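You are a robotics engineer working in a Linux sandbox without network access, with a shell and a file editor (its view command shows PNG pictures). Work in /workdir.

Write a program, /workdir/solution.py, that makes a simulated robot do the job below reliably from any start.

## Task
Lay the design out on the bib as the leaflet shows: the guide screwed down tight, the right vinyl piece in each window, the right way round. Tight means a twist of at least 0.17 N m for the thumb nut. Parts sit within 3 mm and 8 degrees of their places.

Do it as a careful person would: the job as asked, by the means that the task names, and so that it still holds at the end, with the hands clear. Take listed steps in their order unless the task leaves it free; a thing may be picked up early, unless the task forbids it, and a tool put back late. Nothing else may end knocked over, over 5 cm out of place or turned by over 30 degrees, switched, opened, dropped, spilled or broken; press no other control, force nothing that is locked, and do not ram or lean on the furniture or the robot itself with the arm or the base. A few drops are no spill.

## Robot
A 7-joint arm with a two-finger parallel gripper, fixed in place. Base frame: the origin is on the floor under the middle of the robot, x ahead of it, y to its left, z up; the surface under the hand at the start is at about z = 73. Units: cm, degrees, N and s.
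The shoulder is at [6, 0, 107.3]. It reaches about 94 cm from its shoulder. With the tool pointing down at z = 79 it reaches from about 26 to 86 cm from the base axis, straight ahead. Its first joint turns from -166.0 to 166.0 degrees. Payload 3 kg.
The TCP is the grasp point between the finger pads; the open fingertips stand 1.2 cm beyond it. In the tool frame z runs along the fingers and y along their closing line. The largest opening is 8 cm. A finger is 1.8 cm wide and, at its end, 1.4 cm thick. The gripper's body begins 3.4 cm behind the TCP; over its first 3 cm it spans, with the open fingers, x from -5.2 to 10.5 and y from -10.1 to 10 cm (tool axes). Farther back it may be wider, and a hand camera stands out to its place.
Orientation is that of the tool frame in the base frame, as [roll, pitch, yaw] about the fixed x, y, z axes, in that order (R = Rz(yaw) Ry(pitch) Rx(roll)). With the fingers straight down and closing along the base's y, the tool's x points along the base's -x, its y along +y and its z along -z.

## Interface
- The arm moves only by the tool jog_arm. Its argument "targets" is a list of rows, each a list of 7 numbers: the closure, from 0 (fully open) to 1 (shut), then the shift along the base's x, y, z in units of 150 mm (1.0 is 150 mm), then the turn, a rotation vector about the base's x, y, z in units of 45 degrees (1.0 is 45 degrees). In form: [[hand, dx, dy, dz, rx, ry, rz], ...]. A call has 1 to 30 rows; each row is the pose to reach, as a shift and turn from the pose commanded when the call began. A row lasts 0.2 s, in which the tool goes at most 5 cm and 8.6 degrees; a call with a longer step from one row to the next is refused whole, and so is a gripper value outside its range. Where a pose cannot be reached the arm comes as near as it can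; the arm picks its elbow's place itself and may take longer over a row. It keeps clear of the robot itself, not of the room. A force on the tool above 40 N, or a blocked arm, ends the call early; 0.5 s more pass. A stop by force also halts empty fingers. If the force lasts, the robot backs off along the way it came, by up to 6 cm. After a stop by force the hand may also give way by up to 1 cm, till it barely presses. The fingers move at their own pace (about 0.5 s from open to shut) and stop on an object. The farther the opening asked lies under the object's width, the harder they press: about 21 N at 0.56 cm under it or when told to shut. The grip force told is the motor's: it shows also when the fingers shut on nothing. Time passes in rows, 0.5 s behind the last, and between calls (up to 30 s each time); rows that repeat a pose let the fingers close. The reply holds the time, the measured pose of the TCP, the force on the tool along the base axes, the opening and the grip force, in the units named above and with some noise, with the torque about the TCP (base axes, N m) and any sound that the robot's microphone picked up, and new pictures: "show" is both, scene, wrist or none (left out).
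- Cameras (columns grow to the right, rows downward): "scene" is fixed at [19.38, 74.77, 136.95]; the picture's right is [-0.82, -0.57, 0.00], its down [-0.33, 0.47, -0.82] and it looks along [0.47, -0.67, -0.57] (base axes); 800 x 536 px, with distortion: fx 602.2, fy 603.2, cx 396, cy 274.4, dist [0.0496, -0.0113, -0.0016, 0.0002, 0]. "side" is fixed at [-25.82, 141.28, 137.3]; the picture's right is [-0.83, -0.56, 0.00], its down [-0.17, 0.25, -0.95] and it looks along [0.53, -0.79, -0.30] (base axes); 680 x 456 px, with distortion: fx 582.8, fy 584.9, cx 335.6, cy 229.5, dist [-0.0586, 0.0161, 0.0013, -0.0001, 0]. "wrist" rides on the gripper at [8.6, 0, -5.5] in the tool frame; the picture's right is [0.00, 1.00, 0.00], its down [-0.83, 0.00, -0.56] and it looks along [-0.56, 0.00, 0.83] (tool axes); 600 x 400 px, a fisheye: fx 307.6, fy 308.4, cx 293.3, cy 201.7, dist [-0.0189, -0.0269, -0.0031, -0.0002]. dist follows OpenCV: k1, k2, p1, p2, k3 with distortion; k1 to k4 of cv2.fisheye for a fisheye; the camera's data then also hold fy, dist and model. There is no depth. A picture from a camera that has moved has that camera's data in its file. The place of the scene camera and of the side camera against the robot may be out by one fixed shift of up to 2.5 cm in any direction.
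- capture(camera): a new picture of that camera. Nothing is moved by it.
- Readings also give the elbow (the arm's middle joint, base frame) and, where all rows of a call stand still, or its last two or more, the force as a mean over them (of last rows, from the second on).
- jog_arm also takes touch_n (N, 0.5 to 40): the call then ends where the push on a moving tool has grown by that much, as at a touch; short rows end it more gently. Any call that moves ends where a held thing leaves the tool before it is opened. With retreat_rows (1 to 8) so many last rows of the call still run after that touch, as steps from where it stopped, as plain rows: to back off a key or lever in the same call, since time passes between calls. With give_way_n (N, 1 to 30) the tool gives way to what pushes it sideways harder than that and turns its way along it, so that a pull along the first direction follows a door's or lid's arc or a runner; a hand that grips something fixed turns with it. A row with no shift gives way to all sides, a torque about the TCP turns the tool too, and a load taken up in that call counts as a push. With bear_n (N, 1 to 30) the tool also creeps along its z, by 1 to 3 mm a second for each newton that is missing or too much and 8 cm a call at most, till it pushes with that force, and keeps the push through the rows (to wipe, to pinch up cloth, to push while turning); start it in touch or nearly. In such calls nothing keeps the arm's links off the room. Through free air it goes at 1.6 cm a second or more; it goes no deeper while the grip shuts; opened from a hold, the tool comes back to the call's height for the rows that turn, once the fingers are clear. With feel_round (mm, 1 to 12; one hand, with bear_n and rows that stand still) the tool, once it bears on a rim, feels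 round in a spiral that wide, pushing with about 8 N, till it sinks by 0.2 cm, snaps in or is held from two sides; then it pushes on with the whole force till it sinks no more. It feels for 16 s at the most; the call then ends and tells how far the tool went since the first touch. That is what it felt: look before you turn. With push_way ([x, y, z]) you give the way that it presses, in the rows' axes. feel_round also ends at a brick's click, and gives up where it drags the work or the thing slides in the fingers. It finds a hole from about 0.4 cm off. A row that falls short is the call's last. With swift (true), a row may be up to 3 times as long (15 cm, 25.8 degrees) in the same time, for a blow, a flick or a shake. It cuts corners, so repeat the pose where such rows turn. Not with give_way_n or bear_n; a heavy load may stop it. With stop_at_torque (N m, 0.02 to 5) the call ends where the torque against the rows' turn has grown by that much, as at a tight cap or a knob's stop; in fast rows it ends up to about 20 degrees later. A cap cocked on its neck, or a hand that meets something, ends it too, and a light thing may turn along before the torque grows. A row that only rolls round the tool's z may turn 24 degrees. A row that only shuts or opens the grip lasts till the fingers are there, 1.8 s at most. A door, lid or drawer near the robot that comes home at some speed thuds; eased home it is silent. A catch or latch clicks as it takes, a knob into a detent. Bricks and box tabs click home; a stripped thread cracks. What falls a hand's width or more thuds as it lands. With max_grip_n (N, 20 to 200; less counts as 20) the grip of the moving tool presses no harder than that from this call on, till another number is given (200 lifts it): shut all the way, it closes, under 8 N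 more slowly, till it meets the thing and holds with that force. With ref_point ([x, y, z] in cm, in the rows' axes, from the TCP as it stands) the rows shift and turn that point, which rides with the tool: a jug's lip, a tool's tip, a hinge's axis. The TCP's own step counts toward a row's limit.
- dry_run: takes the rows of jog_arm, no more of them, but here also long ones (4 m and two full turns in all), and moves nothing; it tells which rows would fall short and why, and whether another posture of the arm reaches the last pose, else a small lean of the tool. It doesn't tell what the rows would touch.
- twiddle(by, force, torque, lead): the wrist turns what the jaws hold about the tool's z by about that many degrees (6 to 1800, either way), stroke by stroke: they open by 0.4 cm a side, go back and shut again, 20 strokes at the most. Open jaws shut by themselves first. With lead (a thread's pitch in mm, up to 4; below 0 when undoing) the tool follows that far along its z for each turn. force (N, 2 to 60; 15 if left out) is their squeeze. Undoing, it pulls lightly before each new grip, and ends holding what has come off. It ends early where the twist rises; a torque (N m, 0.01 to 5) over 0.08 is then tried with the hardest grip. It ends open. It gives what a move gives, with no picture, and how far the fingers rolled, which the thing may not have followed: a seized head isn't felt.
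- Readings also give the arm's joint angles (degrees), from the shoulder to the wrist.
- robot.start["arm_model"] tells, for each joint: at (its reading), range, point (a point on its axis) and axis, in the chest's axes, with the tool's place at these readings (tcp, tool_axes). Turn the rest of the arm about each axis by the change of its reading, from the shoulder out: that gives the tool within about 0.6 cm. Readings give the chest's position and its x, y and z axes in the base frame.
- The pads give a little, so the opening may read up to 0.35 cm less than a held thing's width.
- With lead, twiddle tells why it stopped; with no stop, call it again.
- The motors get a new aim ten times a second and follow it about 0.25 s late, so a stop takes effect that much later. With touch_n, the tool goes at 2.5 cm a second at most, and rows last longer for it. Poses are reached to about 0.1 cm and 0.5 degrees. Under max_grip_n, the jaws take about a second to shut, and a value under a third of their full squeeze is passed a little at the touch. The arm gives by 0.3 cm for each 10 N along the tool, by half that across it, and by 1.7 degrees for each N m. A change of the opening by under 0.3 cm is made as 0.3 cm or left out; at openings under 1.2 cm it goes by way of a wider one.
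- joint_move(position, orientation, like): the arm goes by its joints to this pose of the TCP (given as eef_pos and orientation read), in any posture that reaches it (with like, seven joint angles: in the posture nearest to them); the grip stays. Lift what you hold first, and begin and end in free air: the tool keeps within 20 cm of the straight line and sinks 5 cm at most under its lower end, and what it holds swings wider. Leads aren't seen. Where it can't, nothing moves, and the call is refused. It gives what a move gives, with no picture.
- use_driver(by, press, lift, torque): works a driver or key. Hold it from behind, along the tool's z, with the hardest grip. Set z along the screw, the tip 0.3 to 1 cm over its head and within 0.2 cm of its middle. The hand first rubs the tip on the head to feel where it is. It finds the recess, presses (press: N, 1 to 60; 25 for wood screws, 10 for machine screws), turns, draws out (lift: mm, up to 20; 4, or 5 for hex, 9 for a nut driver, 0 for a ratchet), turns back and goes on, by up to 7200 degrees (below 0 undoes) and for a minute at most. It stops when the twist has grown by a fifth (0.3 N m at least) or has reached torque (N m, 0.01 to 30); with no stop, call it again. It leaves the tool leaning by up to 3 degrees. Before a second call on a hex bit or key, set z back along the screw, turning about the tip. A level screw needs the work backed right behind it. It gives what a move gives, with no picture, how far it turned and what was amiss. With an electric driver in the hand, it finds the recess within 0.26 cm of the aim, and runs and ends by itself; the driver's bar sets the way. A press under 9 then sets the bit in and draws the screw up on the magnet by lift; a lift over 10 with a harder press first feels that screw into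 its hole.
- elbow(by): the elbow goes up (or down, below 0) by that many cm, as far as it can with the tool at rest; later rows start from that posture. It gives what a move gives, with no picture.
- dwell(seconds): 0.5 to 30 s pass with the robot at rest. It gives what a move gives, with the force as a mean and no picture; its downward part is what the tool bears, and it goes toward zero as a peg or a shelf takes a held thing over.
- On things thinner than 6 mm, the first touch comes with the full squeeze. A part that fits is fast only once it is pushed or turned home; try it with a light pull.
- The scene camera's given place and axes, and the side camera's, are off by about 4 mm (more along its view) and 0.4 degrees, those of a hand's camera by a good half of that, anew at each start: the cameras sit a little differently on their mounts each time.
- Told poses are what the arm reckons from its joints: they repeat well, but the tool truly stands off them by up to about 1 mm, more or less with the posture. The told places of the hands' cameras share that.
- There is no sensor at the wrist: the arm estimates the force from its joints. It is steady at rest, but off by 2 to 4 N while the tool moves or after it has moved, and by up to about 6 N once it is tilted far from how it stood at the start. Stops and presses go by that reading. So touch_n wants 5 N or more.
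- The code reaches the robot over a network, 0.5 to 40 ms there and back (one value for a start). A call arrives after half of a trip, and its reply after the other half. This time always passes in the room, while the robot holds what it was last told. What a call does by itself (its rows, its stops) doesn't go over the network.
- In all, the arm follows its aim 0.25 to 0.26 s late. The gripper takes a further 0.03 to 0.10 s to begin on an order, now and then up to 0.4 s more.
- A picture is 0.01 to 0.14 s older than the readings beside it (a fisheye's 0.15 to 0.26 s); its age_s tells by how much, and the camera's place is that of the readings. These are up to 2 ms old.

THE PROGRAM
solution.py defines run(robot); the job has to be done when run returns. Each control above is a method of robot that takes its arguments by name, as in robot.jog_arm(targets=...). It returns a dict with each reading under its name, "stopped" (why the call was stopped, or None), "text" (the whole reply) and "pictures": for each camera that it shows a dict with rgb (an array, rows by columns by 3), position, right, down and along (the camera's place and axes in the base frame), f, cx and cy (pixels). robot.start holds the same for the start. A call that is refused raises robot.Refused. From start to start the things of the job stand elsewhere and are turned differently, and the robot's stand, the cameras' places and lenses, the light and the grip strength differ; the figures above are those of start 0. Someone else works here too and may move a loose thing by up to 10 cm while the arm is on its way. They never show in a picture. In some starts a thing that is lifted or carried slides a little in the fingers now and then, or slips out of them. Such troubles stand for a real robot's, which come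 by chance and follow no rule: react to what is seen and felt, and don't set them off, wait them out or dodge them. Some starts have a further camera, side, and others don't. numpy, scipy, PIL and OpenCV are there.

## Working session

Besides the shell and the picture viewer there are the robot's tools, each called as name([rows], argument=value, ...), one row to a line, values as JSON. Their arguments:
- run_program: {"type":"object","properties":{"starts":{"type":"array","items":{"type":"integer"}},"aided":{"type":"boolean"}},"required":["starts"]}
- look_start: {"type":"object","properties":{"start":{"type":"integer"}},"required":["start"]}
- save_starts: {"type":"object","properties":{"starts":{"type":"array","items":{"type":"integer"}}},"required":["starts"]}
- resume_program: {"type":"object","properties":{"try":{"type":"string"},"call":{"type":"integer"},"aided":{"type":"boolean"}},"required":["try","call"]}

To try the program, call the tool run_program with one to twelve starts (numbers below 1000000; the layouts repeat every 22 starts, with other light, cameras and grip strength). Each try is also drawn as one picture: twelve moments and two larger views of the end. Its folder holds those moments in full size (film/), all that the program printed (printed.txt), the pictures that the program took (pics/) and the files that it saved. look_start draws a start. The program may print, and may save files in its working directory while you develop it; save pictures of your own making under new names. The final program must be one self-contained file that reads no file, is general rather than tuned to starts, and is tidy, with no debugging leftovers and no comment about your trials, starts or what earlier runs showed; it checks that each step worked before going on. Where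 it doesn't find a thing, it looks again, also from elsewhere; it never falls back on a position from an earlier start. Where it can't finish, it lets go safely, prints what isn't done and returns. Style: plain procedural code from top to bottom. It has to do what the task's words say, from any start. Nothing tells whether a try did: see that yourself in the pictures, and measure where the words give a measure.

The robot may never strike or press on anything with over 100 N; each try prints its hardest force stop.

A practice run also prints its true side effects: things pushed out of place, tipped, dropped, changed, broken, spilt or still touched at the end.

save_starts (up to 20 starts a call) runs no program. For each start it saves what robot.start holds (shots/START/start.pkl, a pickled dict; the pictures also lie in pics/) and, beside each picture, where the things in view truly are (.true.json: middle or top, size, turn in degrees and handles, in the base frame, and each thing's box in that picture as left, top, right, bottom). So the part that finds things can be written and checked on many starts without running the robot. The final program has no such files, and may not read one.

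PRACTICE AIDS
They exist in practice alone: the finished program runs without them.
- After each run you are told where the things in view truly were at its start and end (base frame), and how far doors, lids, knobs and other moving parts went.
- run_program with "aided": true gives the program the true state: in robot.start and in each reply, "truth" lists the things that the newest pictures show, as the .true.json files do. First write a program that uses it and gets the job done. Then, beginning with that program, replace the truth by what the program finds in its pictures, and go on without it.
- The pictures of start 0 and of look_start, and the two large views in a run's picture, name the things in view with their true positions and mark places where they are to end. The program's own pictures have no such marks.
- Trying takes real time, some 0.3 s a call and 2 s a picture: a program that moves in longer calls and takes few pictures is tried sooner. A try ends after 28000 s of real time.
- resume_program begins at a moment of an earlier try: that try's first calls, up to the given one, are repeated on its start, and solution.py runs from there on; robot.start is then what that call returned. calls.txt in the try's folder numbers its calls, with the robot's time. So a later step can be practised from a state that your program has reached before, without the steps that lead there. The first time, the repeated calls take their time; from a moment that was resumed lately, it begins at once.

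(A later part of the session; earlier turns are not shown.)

View /workdir/dev/a.png

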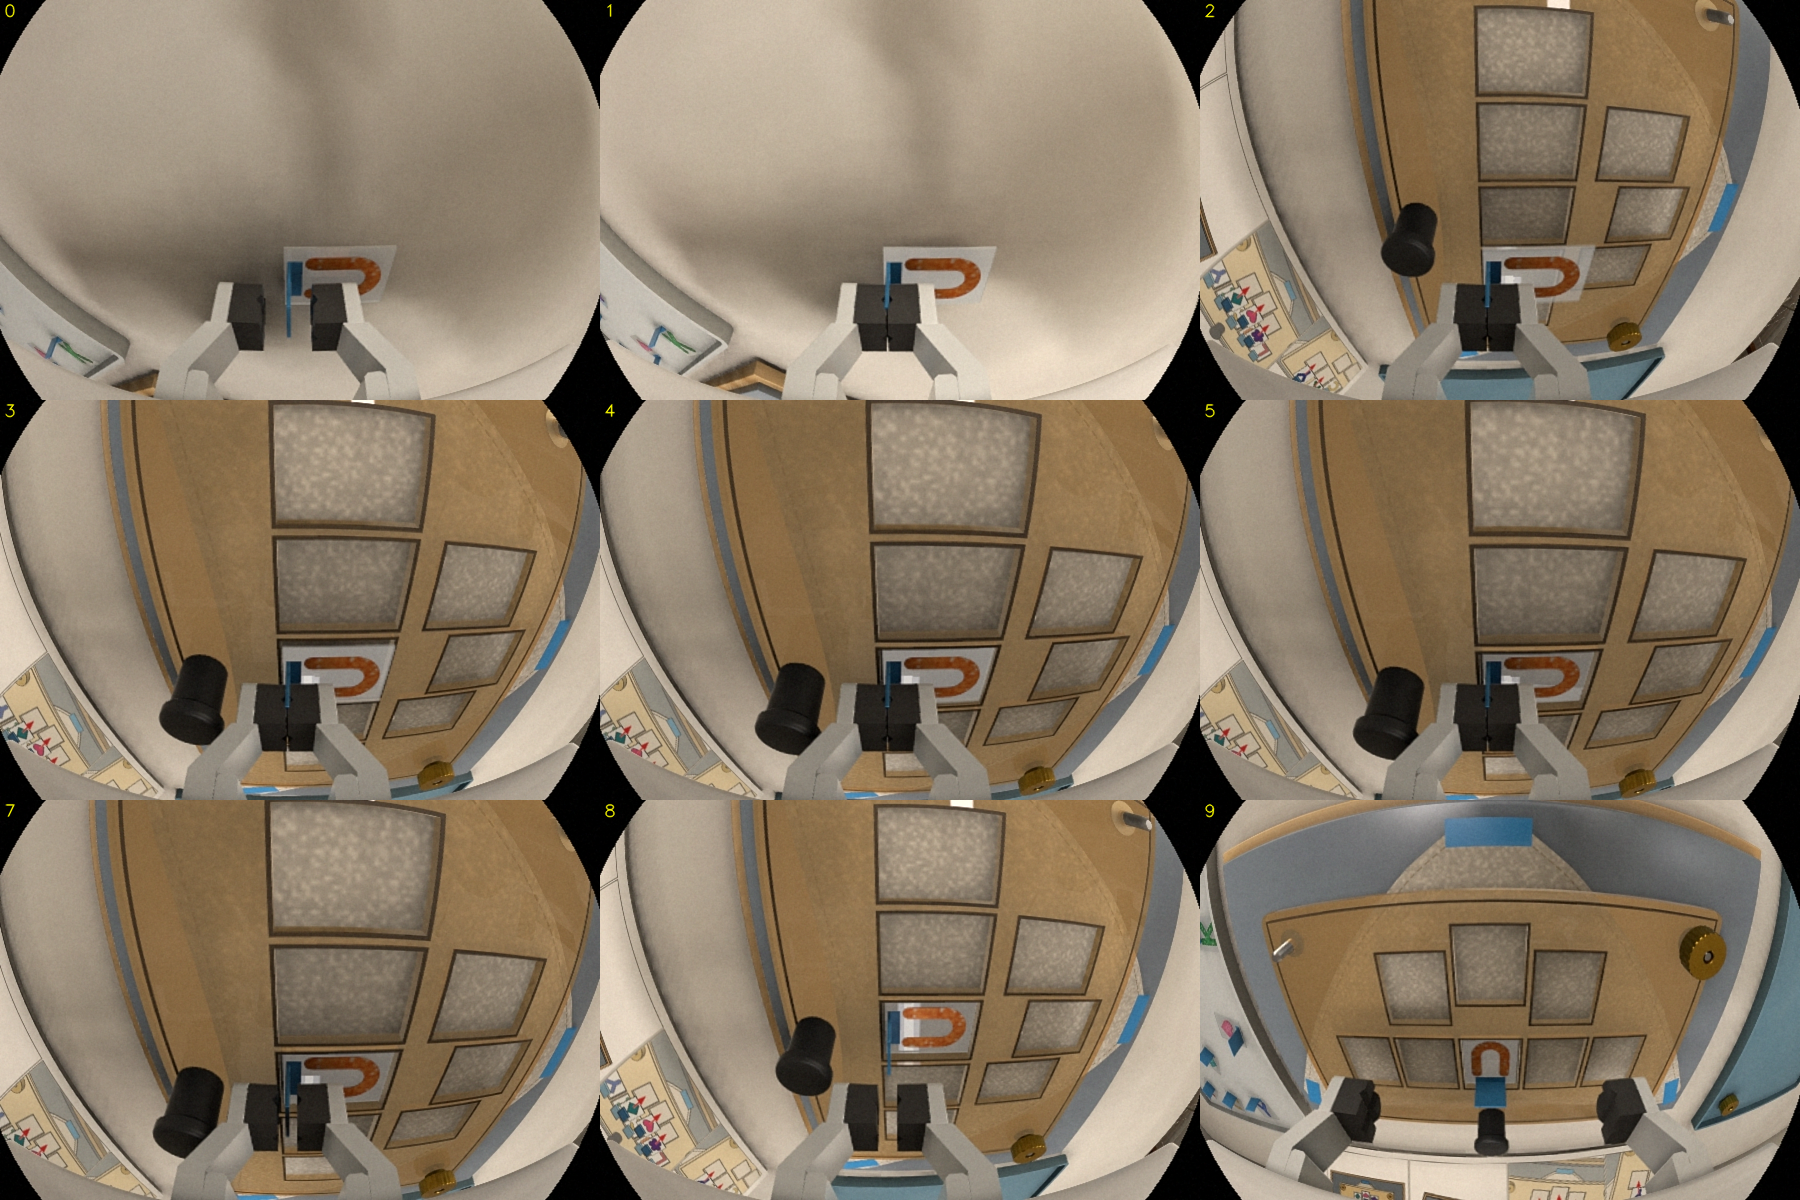

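```bash
cd /workdir; ls; ls dev runs; cat dev/xlib.py; cat dev/geo.py
```

```text
dev
pics
runs
shots
solution.py
start0
dev:
a.png
b.png
ba1.py
c.png
cal0.py
f1.py
geo.py
jigortho.npy
leaf.py
leaf2.py
m0.png
m1.png
m2.png
m3.png
mont.py
o1.py
o2.py
o3.py
o4.py
show.py
tab.py
x1.py
x2.py
x3.py
x4.py
x5.py
x6.py
x7.py
xlib.py

runs:
003_start3
004_start0
005_start0
006_start0
006_start15
007_start0
008_start0
009_start0
010_start0
011_start0
import numpy as np, pickle
from scipy.spatial.transform import Rotation as Rot
def R_of(yaw,tilt=0,roll=0):
    return Rot.from_euler('z',yaw,degrees=True)*Rot.from_euler('y',-tilt,degrees=True)*Rot.from_euler('x',roll,degrees=True)*Rot.from_euler('xyz',[180,0,180],degrees=True)
S={}
def init(robot):
    S['robot']=robot; S['r']=robot.start; S['hand']=0; S['log']=[]
def cur():
    return np.array(S['r']['eef_pos']),Rot.from_euler('xyz',S['r']['orientation'],degrees=True)
def brief(r):
    return ' | '.join(l for l in r['text'].split('\n') if not l.startswith(('chest','elbow','joints allow')))
def go(p=None,R=None,hand=None,step=3.5,rstep=8,hold=2,quiet=False,**kw):
    robot=S['robot']
    if hand is not None: S['hand']=hand
    if p is None: p=cur()[0]
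    if R is None: R=cur()[1]
    p=np.array(p,float)
    for it in range(8):
        p0,R0=cur()
        d=p-p0; rv=(R*R0.inv()).as_rotvec(degrees=True)
        n=int(max(1,np.ceil(np.linalg.norm(d)/step),np.ceil(np.linalg.norm(rv)/rstep)))
        m=min(n,30-hold)
        rows=[[float(S['hand']),*map(float,d*k/n/15),*map(float,rv*k/n/45)] for k in range(1,m+1)]
        S['r']=r=robot.jog_arm(targets=rows+[rows[-1]]*hold,**kw)
        if m==n or r['stopped']: break
    if not quiet: print('go',p.round(2),brief(r))
    return r
def grip(w,n=4,**kw):
    S['hand']=1-w/8
    S['r']=r=S['robot'].jog_arm(targets=[[S['hand'],0,0,0,0,0,0]]*n,**kw); print('grip',w,brief(r)); return r
def snap(cam='wrist',tag=''):
    r=S['robot'].capture(camera=cam)
    S['log'].append(dict(tag=tag,cam=cam,pic=r['pictures'][cam],read={k:v for k,v in S['r'].items() if k not in('pictures',)},truth=r.get('truth')))
    pickle.dump(S['log'],open('log.pkl','wb'))
    return r
def look(p,R,hand=None,tag=''):
    go(p,R,hand,quiet=True); return snap(tag=tag)
def truth(r,name):
    return [t for t in r['truth'] if name in t['name']]
def dry(p,R):
    p0,R0=cur(); d=np.array(p)-p0; rv=(R*R0.inv()).as_rotvec(degrees=True)
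    return S['robot'].dry_run(targets=[[0,*map(float,d/15),*map(float,rv/45)]])
def view(t,dist,yaw,tilt,tag='',off=8,roll=0):
    R=R_of(yaw,tilt,roll); a=np.radians(34.2-off)
    d=R.apply([-np.sin(a),0,np.cos(a)])
    p=np.array(t,float)-d*dist-R.apply([8.56,0,-5.56])
    r=dry(p,R)
    if 'every row' not in r['text']: print('skip',tag,p,r['text']); return
    print(tag,p.round(1)); return look(p,R,tag=tag)
def frame(x,y,z,yaw):
    R=Rot.from_euler('z',yaw,degrees=True); return lambda a,b,c=0: np.array([x,y,z])+R.apply([a,b,c])
def tell(name):
    r=S['r']
    for t in r.get('truth',[]):
        if name in t['name']: print('   TRUTH',t['name'],t['centre'],t['yaw'],t['tilt'],t['foot_top_z'])
def brief(r):
    skip=('chest','elbow','joints allow','joint angles','clock','ft_force')
    return ' | '.join(l for l in r['text'].split('\n') if not l.startswith(skip))
def fine(p,R,n=2):
    for _ in range(n): r=go(p,R,quiet=True,hold=3)
    print('fine',np.round(p,2),brief(r))
def see(name,tag=''):
    r=snap(tag=tag)
    for t in r['truth']:
        if name in t['name']: print('   TRUTH',t['name'],t['centre'],t['yaw'],t['tilt'],t['foot_top_z'])
import numpy as np, cv2, json, pickle
def load(png):
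    c=json.load(open(png.replace('.png','.json')))
    for k in ('position','right','down','along','dist'): c[k]=np.array(c[k],float)
    c['rgb']=cv2.imread(png)[...,::-1].copy()
    return c
def project(c,P):
    P=np.asarray(P,float); d=P-c['position']
    x=d@c['right']; y=d@c['down']; z=d@c['along']
    k=c['dist']
    if c['model']=='fisheye':
        r=np.hypot(x,y)+1e-12; t=np.arctan2(r,z); t2=t*t
        s=t*(1+t2*(k[0]+t2*(k[1]+t2*(k[2]+t2*k[3]))))/r
        u,v=x*s,y*s
    else:
        x=x/z;y=y/z;r2=x*x+y*y; s=1+r2*(k[0]+r2*(k[1]+r2*k[4]))
        u=x*s+2*k[2]*x*y+k[3]*(r2+2*x*x); v=y*s+k[2]*(r2+2*y*y)+2*k[3]*x*y
    return np.stack([c['f']*u+c['cx'],c['fy']*v+c['cy']],-1)
def ray(c,uv):
    uv=np.asarray(uv,float); u=(uv[...,0]-c['cx'])/c['f']; v=(uv[...,1]-c['cy'])/c['fy'];k=c['dist']
    if c['model']=='fisheye':
        r=np.hypot(u,v)+1e-12; t=r.copy()
        for _ in range(20):
            t2=t*t; t=r/(1+t2*(k[0]+t2*(k[1]+t2*(k[2]+t2*k[3]))))
        x,y,z=u/r*np.sin(t),v/r*np.sin(t),np.cos(t)
    else:
        x,y=u.copy(),v.copy()
        for _ in range(10):
            r2=x*x+y*y; s=1+r2*(k[0]+r2*(k[1]+r2*k[4]))
            x,y=(u-2*k[2]*x*y-k[3]*(r2+2*x*x))/s,(v-k[2]*(r2+2*y*y)-2*k[3]*x*y)/s
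        z=np.ones_like(x)
    d=x[...,None]*c['right']+y[...,None]*c['down']+z[...,None]*c['along']
    return d/np.linalg.norm(d,axis=-1,keepdims=True)
def onplane(c,uv,z):
    d=ray(c,uv); return c['position']+d*((z-c['position'][2])/d[...,2])[...,None]
def tri(cs,uvs):
    A=np.zeros((3,3));b=np.zeros(3)
    for c,uv in zip(cs,uvs):
        d=ray(c,np.array(uv,float)); M=np.eye(3)-np.outer(d,d); A+=M;b+=M@c['position']
    return np.linalg.solve(A,b)
def ortho(c,centre,w,h,res,yaw=0):
    # image: columns along u=(cos yaw, sin yaw), rows along -v
    a=np.radians(yaw); u=np.array([np.cos(a),np.sin(a),0]); v=np.array([-np.sin(a),np.cos(a),0])
    xs=(np.arange(int(w/res))+.5)*res-w/2; ys=h/2-(np.arange(int(h/res))+.5)*res
    P=np.asarray(centre,float)+xs[None,:,None]*u+ys[:,None,None]*v
    m=project(c,P).astype(np.float32)
    return cv2.remap(c['rgb'],m[...,0],m[...,1],cv2.INTER_CUBIC)
```

```bash
cd /workdir; cat dev/ba1.py; cat dev/cal0.py; cat dev/mont.py; cat dev/show.py; cat dev/tab.py
```

```text
from geo import *
import sys
from scipy.spatial.transform import Rotation as Rot
from scipy.optimize import least_squares
from scipy.ndimage import map_coordinates, gaussian_filter1d
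def T(R,p):
    M=np.eye(4);M[:3,:3]=R;M[:3,3]=p;return M
def se3(v): return T(Rot.from_rotvec(v[3:]).as_matrix(),v[:3])
def tool(l):
    r=l['read'];return T(Rot.from_euler('xyz',r['orientation'],degrees=True).as_matrix(),r['eef_pos'])
def told(c): 
    R=np.array([c['right'],c['down'],c['along']]).T; return T(Rot.from_matrix(R).as_matrix(),c['position'])
def proj(c,C,P):
    d=dict(c);d.update(position=C[:3,3],right=C[:3,0],down=C[:3,1],along=C[:3,2]);return project(d,P)
def app(M,P): return P@M[:3,:3].T+M[:3,3]
a=np.radians(34.2)
X0=T(np.array([[0,1,0],[-np.cos(a),0,-np.sin(a)],[-np.sin(a),0,np.cos(a)]]).T,[8.56,0,-5.56])
g0=np.array([3.6,1.63,2.03,1.9,-3.1,-4.3,11.4,7.5,0.0])
def model(g):
    px,hw,hh,y1,y2,y3,bx,by,b0=g
    R=[(px*k,y1,hw,hh,4) for k in range(-2,3)]+[(-px,y2,hw,hh,4),(0,y3,hw,hh,4),(px,y2,hw,hh,4),(0,b0,bx,by,20)]
    P=[];D=[]
    for x,y,w,h,n in R:
        t=((np.arange(n)+.5)/n*2-1)*0.9
        for s in(-1,1):
            P+=[(x+s*w,y+k*h,0) for k in t];D+=[(0,1,0)]*n
            P+=[(x+k*w,y+s*h,0) for k in t];D+=[(1,0,0)]*n
    return np.array(P,float),np.array(D,float)
def ridge(c,C,P,D,R):
    g=np.log(c['rgb'].astype(np.float32)@np.array([.3,.5,.2],np.float32)+8)
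    u=proj(c,C,P);t=proj(c,C,P+D*.05)-u;t/=np.linalg.norm(t,axis=1,keepdims=True);n=t[:,::-1]*[1,-1]
    s=np.arange(-R-3,R+3.01,.5)
    pr=0
    for o in(-2,-1,0,1,2):
        q=u[:,None]+s[None,:,None]*n[:,None]+o*t[:,None]
        pr=pr+map_coordinates(g,[q[...,1],q[...,0]],order=1,mode='nearest')/5
    r=gaussian_filter1d(pr,2,axis=1,order=2)[:,5:-5]*4;s=s[5:-5]
    k=np.argmax(r[:,1:-1]*(1-.5*(s[1:-1]/R)**2),1)+1;i=np.arange(len(u))
    a,b,cc=r[i,k-1],r[i,k],r[i,k+1];off=s[k]+.5*np.clip(.5*(a-cc)/(a-2*b+cc-1e-9),-1,1)
    ok=(b>.03)&(u[:,0]>15)&(u[:,0]<585)&(u[:,1]>5)&(u[:,1]<395)&(np.hypot(u[:,0]-293,u[:,1]-202)<290)
    ok&=~((u[:,1]>270)&(abs(u[:,0]-293)>105))&(u[:,1]<370)
    return u+off[:,None]*n,n,ok
if __name__=='__main__':
  for run,G0 in(('006_start0',[69.3,40.9,73.8,-179]),('006_start15',[68,44.4,73.8,-2])):
    L=[l for l in pickle.load(open(f'../runs/{run}/log.pkl','rb')) if l['tag']=='guide']
    G=T(Rot.from_euler('z',G0[3],degrees=True).as_matrix(),G0[:3])
    for mode in('tool','told'):
        base=[tool(l)@X0 if mode=='tool' else told(l['pic']) for l in L]
        x=np.zeros(12);g=g0.copy();per=np.zeros((len(L),6))
        P,D=model(g)
        # per view fits
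        for i,l in enumerate(L):
            best=None
            for dx in(-.4,0,.4):
              for dy in(-.4,0,.4):
                v=np.array([dx,dy,0,0,0,0.])
                for R in(6,4,2):
                    q,n,ok=ridge(l['pic'],base[i]@se3(v),app(G,P),D@G[:3,:3].T,R)
                    f=lambda v:np.r_[((proj(l['pic'],base[i]@se3(v),app(G,P))-q)*n).sum(1)[ok],v[3:]*100]
                    s=least_squares(f,v,loss='cauchy',f_scale=R/4,max_nfev=6);v=s.x
                sc=(abs(s.fun)<.7).sum()
                if best is None or sc>best[0]:best=(sc,v)
            per[i]=best[1]
        obs=[ridge(l['pic'],base[i]@se3(per[i]),app(G,P),D@G[:3,:3].T,2) for i,l in enumerate(L)]
        def f(y,free):
            P,_=model(y[12:21]);W=app(G@se3(y[6:12]),P);r=[]
            for i,l in enumerate(L):
                q,n,ok=obs[i];C=base[i]@se3(y[:6])
                if free: C=C.copy();C[:3,3]+=y[21+3*i:24+3*i]
                r.append(((proj(l['pic'],C,W)-q)*n).sum(1)[ok])
            r.append([(y[12+3]-1.9)*1000])
            if free:r.append(y[21:]*10)
            return np.concatenate(r)
        for free in(0,1):
            s=least_squares(f,np.r_[x,g,np.zeros(3*len(L)*free)],loss='soft_l1',f_scale=.5,args=(free,))
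            y=s.x;print(run,mode,free,'med',np.median(abs(s.fun)).round(3),'X',(X0@se3(y[:6]))[:3,3].round(3),np.degrees(y[3:6]).round(2),'G',(G@se3(y[6:12]))[:3,3].round(2),np.degrees(y[9:12]).round(2),'g',y[12:21].round(3))
            if free:print('  dev std',y[21:].reshape(-1,3).std(0).round(3),abs(y[21:]).max().round(3))
from ba1 import *
XC={0:X0@se3(np.r_[0,0,0,np.radians([-.05,.08,.14])]),15:X0@se3(np.r_[0,0,0,np.radians([.04,-.03,.25])])}
XC[0][:3,3]=[8.308,.2,-5.37];XC[15][:3,3]=[8.43,.235,-4.80]
def fixed(run,st):
    L=pickle.load(open(f'../runs/{run}/log.pkl','rb'));o=[]
    for l in L:
        if l['cam']!='wrist':continue
        C=tool(l)@XC[st];c=dict(l['pic']);c.update(position=C[:3,3],right=C[:3,0],down=C[:3,1],along=C[:3,2],tag=l['tag'],tool=tool(l),truth=l['truth'],w=l['read']['grip_width']);o.append(c)
    return o
def plane(c,o,u,v,w,h,res):
    xs=(np.arange(int(w/res))+.5)*res-w/2; ys=h/2-(np.arange(int(h/res))+.5)*res
    P=np.asarray(o,float)+xs[None,:,None]*np.asarray(u,float)+ys[:,None,None]*np.asarray(v,float)
    m=project(c,P).astype(np.float32)
    return cv2.remap(c['rgb'],m[...,0],m[...,1],cv2.INTER_CUBIC)
def grid(im,res,step=1,gain=1.6):
    im=np.clip(im[...,::-1].astype(float)*gain,0,255).astype(np.uint8).copy()
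    h,w=im.shape[:2]
    for k in range(-40,41):
        for j in range(-40,41):
            cv2.circle(im,(int(w/2+k*step/res),int(h/2+j*step/res)),2 if (k%5==0 and j%5==0) else 1,(0,0,255),-1)
    return im
import cv2, numpy as np, sys
def mont(files,out,cols,scale=1.0,labels=None):
    ims=[]
    for i,f in enumerate(files):
        im=cv2.imread(f) if isinstance(f,str) else f.copy()
        if scale!=1: im=cv2.resize(im,None,fx=scale,fy=scale,interpolation=cv2.INTER_AREA if scale<1 else cv2.INTER_CUBIC)
        if labels: cv2.putText(im,str(labels[i]),(4,16),0,0.55,(0,255,255),1,cv2.LINE_AA)
        ims.append(im)
    h=max(i.shape[0] for i in ims); w=max(i.shape[1] for i in ims)
    rows=(len(ims)+cols-1)//cols
    M=np.zeros((rows*h,cols*w,3),np.uint8)
    for i,im in enumerate(ims):
        if im.ndim==2: im=np.dstack([im]*3)
        M[(i//cols)*h:(i//cols)*h+im.shape[0],(i%cols)*w:(i%cols)*w+im.shape[1]]=im
    cv2.imwrite(out,M)
import sys,pickle,numpy as np
from mont import mont
L=pickle.load(open(f'/workdir/runs/{sys.argv[1]}/log.pkl','rb'))
idx=[int(a) for a in sys.argv[2:]] or range(len(L))
mont([np.clip(L[i]['pic']['rgb'][:400,:600,::-1]*1.3,0,255).astype(np.uint8) for i in idx],'/workdir/dev/a.png',3,1,[f"{i} {L[i]['tag']}" for i in idx])
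import json,glob,pickle
for s in list(range(24))+[44]:
    T={}
    for c in ('scene','side','wrist'):
        try: d=json.load(open(f'shots/{s}/pics/000_{c}.true.json'))
        except: continue
        for t in d['things']: T[(t['name'],tuple(t['centre']))]=t
    st=pickle.load(open(f'shots/{s}/start.pkl','rb'))
    print('==',s,st['eef_pos'],st['orientation'],st['chest position'],list(st['pictures']), st['pictures']['scene']['position'])
    o=[]
    for k in sorted(T):
        t=T[k]; o.append(f"{t['name'].replace('vinyl ','').replace(' motif','')[:9]}({t['centre'][0]:.0f},{t['centre'][1]:.0f},{t['foot_top_z'][0]}|{t['yaw']:.0f})")
    print(' '.join(o))
```

```bash
cd /workdir; python dev/tab.py; cat dev/x5.py dev/x6.py dev/x7.py
```

```text
== 0 [45.21, -12.27, 100.2] [-180.0, 0.0, 180.0] [-0.0, -0.0, 107.3] ['scene', 'wrist', 'side'] [ 19.38  74.77 136.95]
placement(69,41,73.5|-179) pressing (68,3,73.0|-91) thumb nut(58,29,73.5|43) thumb nut(82,29,73.5|-94) transfer (70,-28,73.0|-90) diamond(75,-28,73.5|53) flower(67,-27,73.5|-177) heart(71,-20,73.5|-15) letter(42,-12,73.0|-134) letter(62,-18,73.5|168) letter(82,-36,73.5|39) letter(82,-23,73.5|95) letter(83,-30,73.5|63) ring(66,-35,73.5|-85) star(59,-28,73.5|-98)
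== 1 [43.62, 20.01, 106.74] [180.0, 0.0, -179.9] [0.01, 0.01, 107.31] ['scene', 'wrist', 'side'] [ 39.   -50.88 157.47]
placement(70,46,73.5|178) pressing (71,10,73.0|-87) thumb nut(61,33,73.5|138) thumb nut(74,34,73.5|88) diamond(83,-30,73.5|-148) flower(78,-20,73.5|47) heart(67,-14,73.5|103) letter(42,-12,73.0|-77) letter(50,-10,73.0|-177) letter(72,-22,73.5|156) letter(75,-33,73.5|-45) letter(76,-13,73.5|13)
== 2 [47.77, 14.94, 103.13] [180.0, 0.0, 180.0] [0.01, 0.01, 107.3] ['scene', 'wrist', 'side'] [ 38.29 -50.28 156.15]
placement(69,47,73.5|-177) pressing (71,10,73.0|81) thumb nut(60,33,73.5|-157) thumb nut(76,36,73.5|26) diamond(74,-23,73.5|-87) flower(84,-23,73.5|163) heart(66,-16,73.5|-80) letter(54,-8,73.0|146) letter(60,-30,73.5|111) letter(74,-32,73.5|-29) letter(77,-16,73.5|117) letter(81,-30,73.5|15)
== 3 [43.79, 19.12, 107.35] [180.0, 0.0, 179.7] [-0.0, -0.01, 107.3] ['scene', 'wrist', 'side'] [ 42.53 -40.76 161.25]
placement(68,40,73.5|179) pressing (72,4,73.0|-91) thumb nut(60,28,73.5|-1) thumb nut(78,29,73.5|42) diamond(74,-28,73.5|-87) flower(74,-18,73.5|-149) heart(80,-21,73.5|83) letter(48,-16,73.0|7) letter(62,-19,73.5|-119) letter(67,-18,73.5|10) letter(68,-30,73.5|-40) letter(81,-28,73.5|145)
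== 4 [44.73, -18.73, 101.87] [180.0, 0.0, -180.0] [0.0, 0.0, 107.3] ['scene', 'wrist', 'side'] [ 14.06 103.84 171.94]
placement(70,55,73.5|-180) pressing (64,18,73.0|-7) thumb nut(62,42,73.5|-122) thumb nut(75,43,73.5|90) transfer (70,-13,73.0|-90) diamond(79,-22,73.5|-9) flower(80,-4,73.5|176) heart(68,-7,73.5|-77) letter(59,-19,73.5|-153) letter(59,-4,73.5|-40) letter(66,-13,73.5|-94) letter(73,-24,73.5|-95) letter(82,-16,73.5|-36) ring(66,-20,73.5|-85) star(59,-13,73.5|-98)
== 5 [39.37, 11.68, 105.31] [-180.0, 0.0, 180.0] [0.01, 0.02, 107.3] ['scene', 'wrist', 'side'] [ 17.12 -54.2  150.96]
placement(71,40,73.5|179) pressing (62,0,73.0|-160) thumb nut(60,29,73.5|-92) thumb nut(80,28,73.5|-28) diamond(70,-35,73.5|-28) flower(83,-26,73.5|77) heart(66,-26,73.5|-80) letter(41,-35,73.0|-82) letter(52,-35,73.0|100) letter(75,-23,73.5|166) letter(77,-41,73.5|-5) letter(82,-38,73.5|46)
== 6 [42.75, -0.58, 98.08] [-180.0, 0.0, 179.9] [0.0, -0.01, 107.3] ['scene', 'wrist', 'side'] [  5.98  90.43 168.45]
placement(68,44,73.5|-180) pressing (64,11,73.0|-3) thumb nut(64,32,73.5|90) thumb nut(80,32,73.5|108) transfer (70,-23,73.0|-90) diamond(78,-22,73.5|-124) flower(79,-28,73.5|7) heart(64,-15,73.5|175) letter(43,-9,73.0|-83) letter(55,-6,73.0|-79) letter(66,-23,73.5|-94) letter(73,-30,73.5|148) letter(81,-14,73.5|72) star(59,-23,73.5|-98)
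== 7 [42.9, 7.39, 105.42] [-179.9, -0.1, -179.9] [-0.01, -0.02, 107.31] ['scene', 'wrist', 'side'] [ 37.47 -50.79 155.92]
placement(68,47,73.5|176) pressing (60,7,73.0|-162) thumb nut(64,27,73.0|81) thumb nut(81,35,73.5|45) diamond(83,-15,73.5|56) flower(73,-26,73.5|25) heart(66,-18,73.5|-113) letter(46,-22,73.0|126) letter(60,-31,73.5|44) letter(66,-23,73.5|-94) letter(81,-29,73.5|175) letter(82,-23,73.5|-102)
== 8 [47.48, 29.53, 104.52] [-180.0, -0.1, 179.8] [-0.01, -0.01, 107.31] ['scene', 'wrist', 'side'] [  9.38 -47.57 148.33]
guide tra(69,44,73.0|-94) placement(69,47,73.5|176) pressing (67,11,73.0|-91) thumb nut(64,36,73.5|86) thumb nut(72,34,73.5|-66) diamond(77,-26,73.5|42) flower(79,-21,73.5|90) heart(81,-15,73.5|-100) letter(38,-19,73.0|-51) letter(48,-7,73.0|84) letter(64,-15,73.5|173) letter(76,-33,73.5|-25) letter(83,-32,73.5|-66)
== 9 [34.99, -36.69, 99.0] [180.0, 0.0, -180.0] [0.01, -0.0, 107.3] ['scene', 'wrist', 'side'] [ 40.75  57.83 170.04]
placement(73,44,73.5|178) pressing (61,3,73.0|-171) thumb nut(62,22,73.0|-173) thumb nut(79,34,73.5|-170) transfer (70,-28,73.0|-90) diamond(66,-29,73.5|-13) flower(82,-37,73.5|-98) heart(73,-25,73.5|-11) letter(49,-28,73.0|62) letter(60,-19,73.5|-160) letter(73,-38,73.5|163) letter(79,-31,73.5|-5) letter(80,-24,73.5|180) ring(66,-35,73.5|-85) star(59,-28,73.5|-98)
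== 10 [44.13, 6.46, 105.89] [-180.0, 0.0, -180.0] [0.02, 0.0, 107.29] ['scene', 'wrist', 'side'] [ 17.1   77.6  140.08]
placement(72,47,73.5|-8) pressing (68,11,73.0|-88) thumb nut(59,34,73.5|156) thumb nut(74,35,73.5|88) diamond(72,-28,73.5|178) flower(80,-19,73.5|169) heart(73,-19,73.5|59) letter(40,-14,73.0|-106) letter(50,-12,73.0|86) letter(66,-23,73.5|-94) letter(78,-14,73.5|106) letter(79,-30,73.5|-82)
== 11 [32.63, 37.41, 98.41] [-180.0, 0.0, 180.0] [-0.0, 0.02, 107.29] ['scene', 'wrist', 'side'] [ 35.93  93.26 139.75]
placement(69,50,73.5|178) pressing (71,13,73.0|-90) thumb nut(66,39,73.5|-155) thumb nut(75,37,73.5|-175) diamond(83,-15,73.5|21) flower(82,-9,73.5|110) heart(66,-11,73.5|-80) letter(45,-8,73.0|97) letter(60,-24,73.5|-118) letter(66,-18,73.5|-94) letter(75,-16,73.5|-38) letter(82,-27,73.5|-15)
== 12 [46.72, -13.03, 104.68] [179.9, 0.0, 180.0] [-0.01, 0.02, 107.29] ['scene', 'wrist', 'side'] [ 33.43  74.36 135.46]
placement(70,35,73.5|-180) pressing (62,0,73.0|-172) thumb nut(68,24,73.5|117) thumb nut(81,22,73.5|28) transfer (70,-33,73.0|-90) diamond(80,-25,73.5|79) flower(81,-40,73.5|-111) heart(68,-27,73.5|-95) letter(49,-33,73.0|-114) letter(57,-26,73.5|-73) letter(65,-35,73.5|4) letter(73,-42,73.5|52) letter(79,-32,73.5|46) star(59,-33,73.5|-98)
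== 13 [46.19, -14.9, 103.16] [180.0, 0.0, 179.9] [-0.02, -0.01, 107.31] ['scene', 'wrist', 'side'] [ 42.56  54.26 166.65]
placement(71,43,73.5|179) pressing (66,6,73.0|171) thumb nut(66,31,73.5|89) thumb nut(82,31,73.5|-117) transfer (70,-28,73.0|-90) diamond(73,-23,73.5|-83) flower(80,-23,73.5|26) heart(68,-29,73.5|172) letter(43,-27,73.0|-140) letter(58,-37,73.5|-116) letter(65,-20,73.5|156) letter(75,-36,73.5|35) letter(82,-31,73.5|-9) ring(66,-35,73.5|-85) star(59,-28,73.5|-98)
== 14 [45.56, 24.94, 98.54] [-180.0, 0.0, -180.0] [-0.01, -0.0, 107.3] ['scene', 'wrist', 'side'] [  8.39 -47.24 150.64]
guide tra(69,40,73.0|-93) placement(69,43,73.5|177) pressing (59,0,73.0|-12) thumb nut(56,22,73.0|152) thumb nut(74,30,73.5|87) diamond(74,-28,73.5|-87) flower(83,-36,73.5|83) heart(69,-18,73.5|-19) letter(49,-32,73.0|7) letter(50,-21,73.0|33) letter(66,-28,73.5|-94) letter(76,-38,73.5|69) letter(78,-22,73.5|-55)
== 15 [46.11, -9.98, 98.42] [179.9, -0.1, 179.9] [-0.0, -0.02, 107.29] ['scene', 'wrist', 'side'] [ 24.82  64.27 153.81]
placement(68,44,73.5|-2) pressing (68,10,73.0|-91) thumb nut(63,34,73.5|88) thumb nut(70,33,73.5|174) transfer (70,-23,73.0|-90) diamond(73,-24,73.5|86) flower(75,-14,73.5|131) heart(81,-29,73.5|-126) letter(45,-30,73.0|-129) letter(59,-30,73.5|-87) letter(66,-19,73.5|103) letter(74,-30,73.5|-80) letter(82,-17,73.5|-134) ring(66,-30,73.5|-85) star(59,-23,73.5|-98)
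== 16 [33.17, 36.84, 108.44] [179.9, 0.0, -180.0] [0.01, -0.0, 107.3] ['scene', 'wrist', 'side'] [ 38.2   96.48 136.61]
placement(72,53,73.5|-179) pressing (67,14,73.0|-98) thumb nut(61,39,73.5|56) thumb nut(75,40,73.5|179) diamond(77,-11,73.5|-156) flower(74,-18,73.5|38) heart(64,-11,73.5|-164) letter(48,-18,73.0|173) letter(59,-25,73.5|-87) letter(66,-18,73.5|-94) letter(74,-25,73.5|-80) letter(81,-23,73.5|-42)
== 17 [33.33, -27.57, 105.48] [180.0, 0.0, -179.9] [0.01, 0.0, 107.3] ['scene', 'wrist', 'side'] [ 23.95  64.95 151.6 ]
placement(70,45,73.5|-180) pressing (67,8,73.0|-177) thumb nut(67,31,73.5|47) thumb nut(79,32,73.5|69) diamond(74,-23,73.5|-87) flower(81,-23,73.5|-94) heart(67,-20,73.5|88) letter(49,-16,73.0|-66) letter(58,-33,73.5|-43) letter(77,-18,73.5|-59) letter(78,-28,73.5|-165) letter(83,-17,73.5|-45) star(59,-23,73.5|-98)
== 18 [46.99, -12.07, 102.18] [180.0, 0.0, 180.0] [-0.0, 0.01, 107.3] ['scene', 'wrist', 'side'] [ 27.74  64.59 151.34]
placement(69,36,73.5|178) pressing (59,-2,73.0|-179) thumb nut(58,22,73.5|126) thumb nut(83,24,73.5|126) transfer (70,-33,73.0|-90) diamond(74,-36,73.5|30) flower(66,-34,73.5|114) heart(70,-28,73.5|147) letter(49,-28,73.0|9) letter(60,-27,73.5|23) letter(74,-43,73.5|0) letter(80,-27,73.5|152) letter(83,-40,73.5|-19) ring(66,-40,73.5|-85) star(59,-33,73.5|-98)
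== 19 [39.01, 3.19, 106.87] [180.0, 0.0, -180.0] [0.01, -0.0, 107.29] ['scene', 'wrist', 'side'] [ 33.7   77.35 144.3 ]
placement(69,42,73.5|179) pressing (68,4,73.0|-93) thumb nut(65,28,73.5|107) thumb nut(70,29,73.5|2) diamond(83,-28,73.5|-143) flower(81,-36,73.5|141) heart(79,-21,73.5|-78) letter(49,-29,73.0|-2) letter(57,-34,73.5|154) letter(65,-27,73.5|-148) letter(73,-29,73.5|6) letter(73,-19,73.5|128)
== 20 [38.81, 29.01, 98.44] [180.0, -0.1, 180.0] [-0.0, 0.0, 107.28] ['scene', 'wrist', 'side'] [ 22.26  46.96 161.55]
guide tra(69,34,73.0|-89) placement(69,37,73.5|-179) pressing (74,1,73.0|-89) thumb nut(67,24,73.5|-121) thumb nut(78,24,73.5|17) diamond(75,-31,73.5|91) flower(84,-31,73.5|-167) heart(65,-27,73.5|178) letter(40,-26,73.0|-60) letter(60,-28,73.5|175) letter(68,-33,73.5|113) letter(78,-41,73.5|-107) letter(78,-22,73.5|-87)
== 21 [43.05, 22.37, 99.74] [-179.9, 0.1, -179.9] [0.01, 0.0, 107.28] ['scene', 'wrist', 'side'] [ 39.42  92.   147.18]
placement(70,55,73.5|-180) pressing (67,17,73.0|-5) thumb nut(55,37,73.0|-106) thumb nut(69,44,73.5|-178) diamond(77,-19,73.5|-88) flower(68,-15,73.5|-175) heart(80,-3,73.5|115) letter(38,-15,73.0|-1) letter(60,-6,73.5|-179) letter(74,-6,73.5|-98) letter(81,-10,73.5|137) letter(82,-19,73.5|175)
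== 22 [46.11, -0.57, 100.05] [-180.0, -0.1, 180.0] [-0.01, -0.0, 107.29] ['scene', 'wrist', 'side'] [  4.64 101.12 154.69]
placement(69,41,73.5|-179) pressing (68,3,73.0|-91) thumb nut(58,29,73.5|43) thumb nut(82,29,73.5|-94) diamond(75,-28,73.5|53) flower(67,-27,73.5|-177) heart(71,-20,73.5|-15) letter(42,-12,73.0|-134) letter(62,-18,73.5|168) letter(82,-36,73.5|39) letter(82,-23,73.5|95) letter(83,-30,73.5|63) star(59,-28,73.5|-98)
== 23 [51.98, -13.03, 107.41] [180.0, 0.0, -180.0] [0.01, -0.01, 107.31] ['scene', 'wrist', 'side'] [ 26.35  58.56 161.01]
placement(70,46,73.5|178) pressing (71,10,73.0|-87) thumb nut(61,33,73.5|138) thumb nut(74,34,73.5|88) transfer (70,-23,73.0|-90) diamond(83,-30,73.5|-148) flower(78,-20,73.5|47) heart(67,-14,73.5|103) letter(42,-12,73.0|-77) letter(50,-10,73.0|-177) letter(72,-22,73.5|155) letter(75,-33,73.5|-45) letter(76,-13,73.5|13) ring(66,-30,73.5|-85) star(59,-23,73.5|-98)
== 44 [41.97, -14.19, 104.82] [-180.0, 0.0, -180.0] [-0.01, 0.01, 107.3] ['scene', 'wrist', 'side'] [ 11.52 101.97 159.21]
placement(69,41,73.5|-179) pressing (68,3,73.0|-91) thumb nut(58,29,73.5|43) thumb nut(82,29,73.5|-94) transfer (70,-28,73.0|-90) diamond(75,-28,73.5|53) flower(67,-27,73.5|-177) heart(71,-20,73.5|-15) letter(42,-12,73.0|-134) letter(62,-18,73.5|168) letter(82,-36,73.5|39) letter(82,-23,73.5|95) letter(83,-30,73.5|63) ring(66,-35,73.5|-85) star(59,-28,73.5|-98)
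def run(robot):
    init(robot); S['hand']=0.5
    J=frame(67.83,3.42,75.34,-91.4)
    p=J(-10.2,-4.5,0); p[2]=77.3
    go(p,R_of(90))
    grip(0)
    for k in range(1,16):
        r=robot.jog_arm(targets=[[1,0,0,0,0,0,-1.5/45],[1,0,0,0,0,0,-3/45]]+[[1,0,0,0,0,0,-3/45]]*2); S['r']=r
        c=robot.capture(camera='wrist') if k%3==0 else {'truth':[]}
        print(k,r['orientation'][2],r['moment'],r['mean force'],r['finger_force'],r['stopped'],r.get('sound'),[(t['name'][:5],t['centre'],t['yaw']) for t in c['truth'] if 'pressing' in t['name'] or ('nut' in t['name'] and t['centre'][2]>76)])
    print(r['text'])
    grip(4)
def run(robot):
    init(robot); S['hand']=0.5
    def nut():
        c=robot.capture(camera='wrist')
        return [(t['name'][:5],t['centre'],t['yaw']) for t in c['truth'] if 'pressing' in t['name'] or ('nut' in t['name'] and t['centre'][2]>76)]
    print(nut())
    for tq in (0.05,0.1,0.15,0.2,0.25,0.3,0.35,0.4,0.5,0.8):
        S['r']=r=robot.twiddle(by=120,force=30,torque=tq,lead=1.0)
        print(tq,r['fingers rolled'],r['strokes'],r['stopped'],r['clock'],r['eef_pos'],r['orientation'],[k for k in r if k not in robot.start and k not in ('fingers rolled','strokes','mean force')],nut())
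    print(r['text'])
def run(robot):
    init(robot); S['hand']=0.5
    J=frame(67.83,3.42,75.34,-91.4)
    grip(0,max_grip_n=60); grip(0); grip(4,max_grip_n=200)
    go(cur()[0]+[0,0,8])
    U=frame(42.0,-12.1,73.0,-134)
    go(U(0,1.75,10),R_of(-134+180),hand=1-1.6/8)
    fine(U(0,1.75,2.0),R_of(46))
    see('letter')
    grip(0)
    go(U(0,1.75,3.0),R_of(46),step=0.5)
    see('letter')
    go(U(0,1.75,9.0),R_of(46),step=2)
    go(J(0,4.95,6),R_of(88.6))
    see('letter')
    fine(J(0,4.95,2.7),R_of(88.6))
    see('letter')
    fine(J(0,4.95,2.3),R_of(88.6))
    see('letter')
    fine(J(0,4.95,2.03),R_of(88.6))
    see('letter')
    grip(0.4)
    see('letter')
    grip(0.7)
    see('letter')
    go(J(0,4.95,5),R_of(88.6),step=0.5)
    see('letter')
    grip(8)
    go(J(0,-1,7),R_of(-1.4))
    see('letter')
def see(name,tag=''):
    r=snap(tag=tag)
    for t in r['truth']:
        if name in t['name'] and (t['centre'][0]<50 or t['centre'][1]>-10): print('   TRUTH',t['name'],t['centre'],t['yaw'],t['tilt'],t['foot_top_z'])
```

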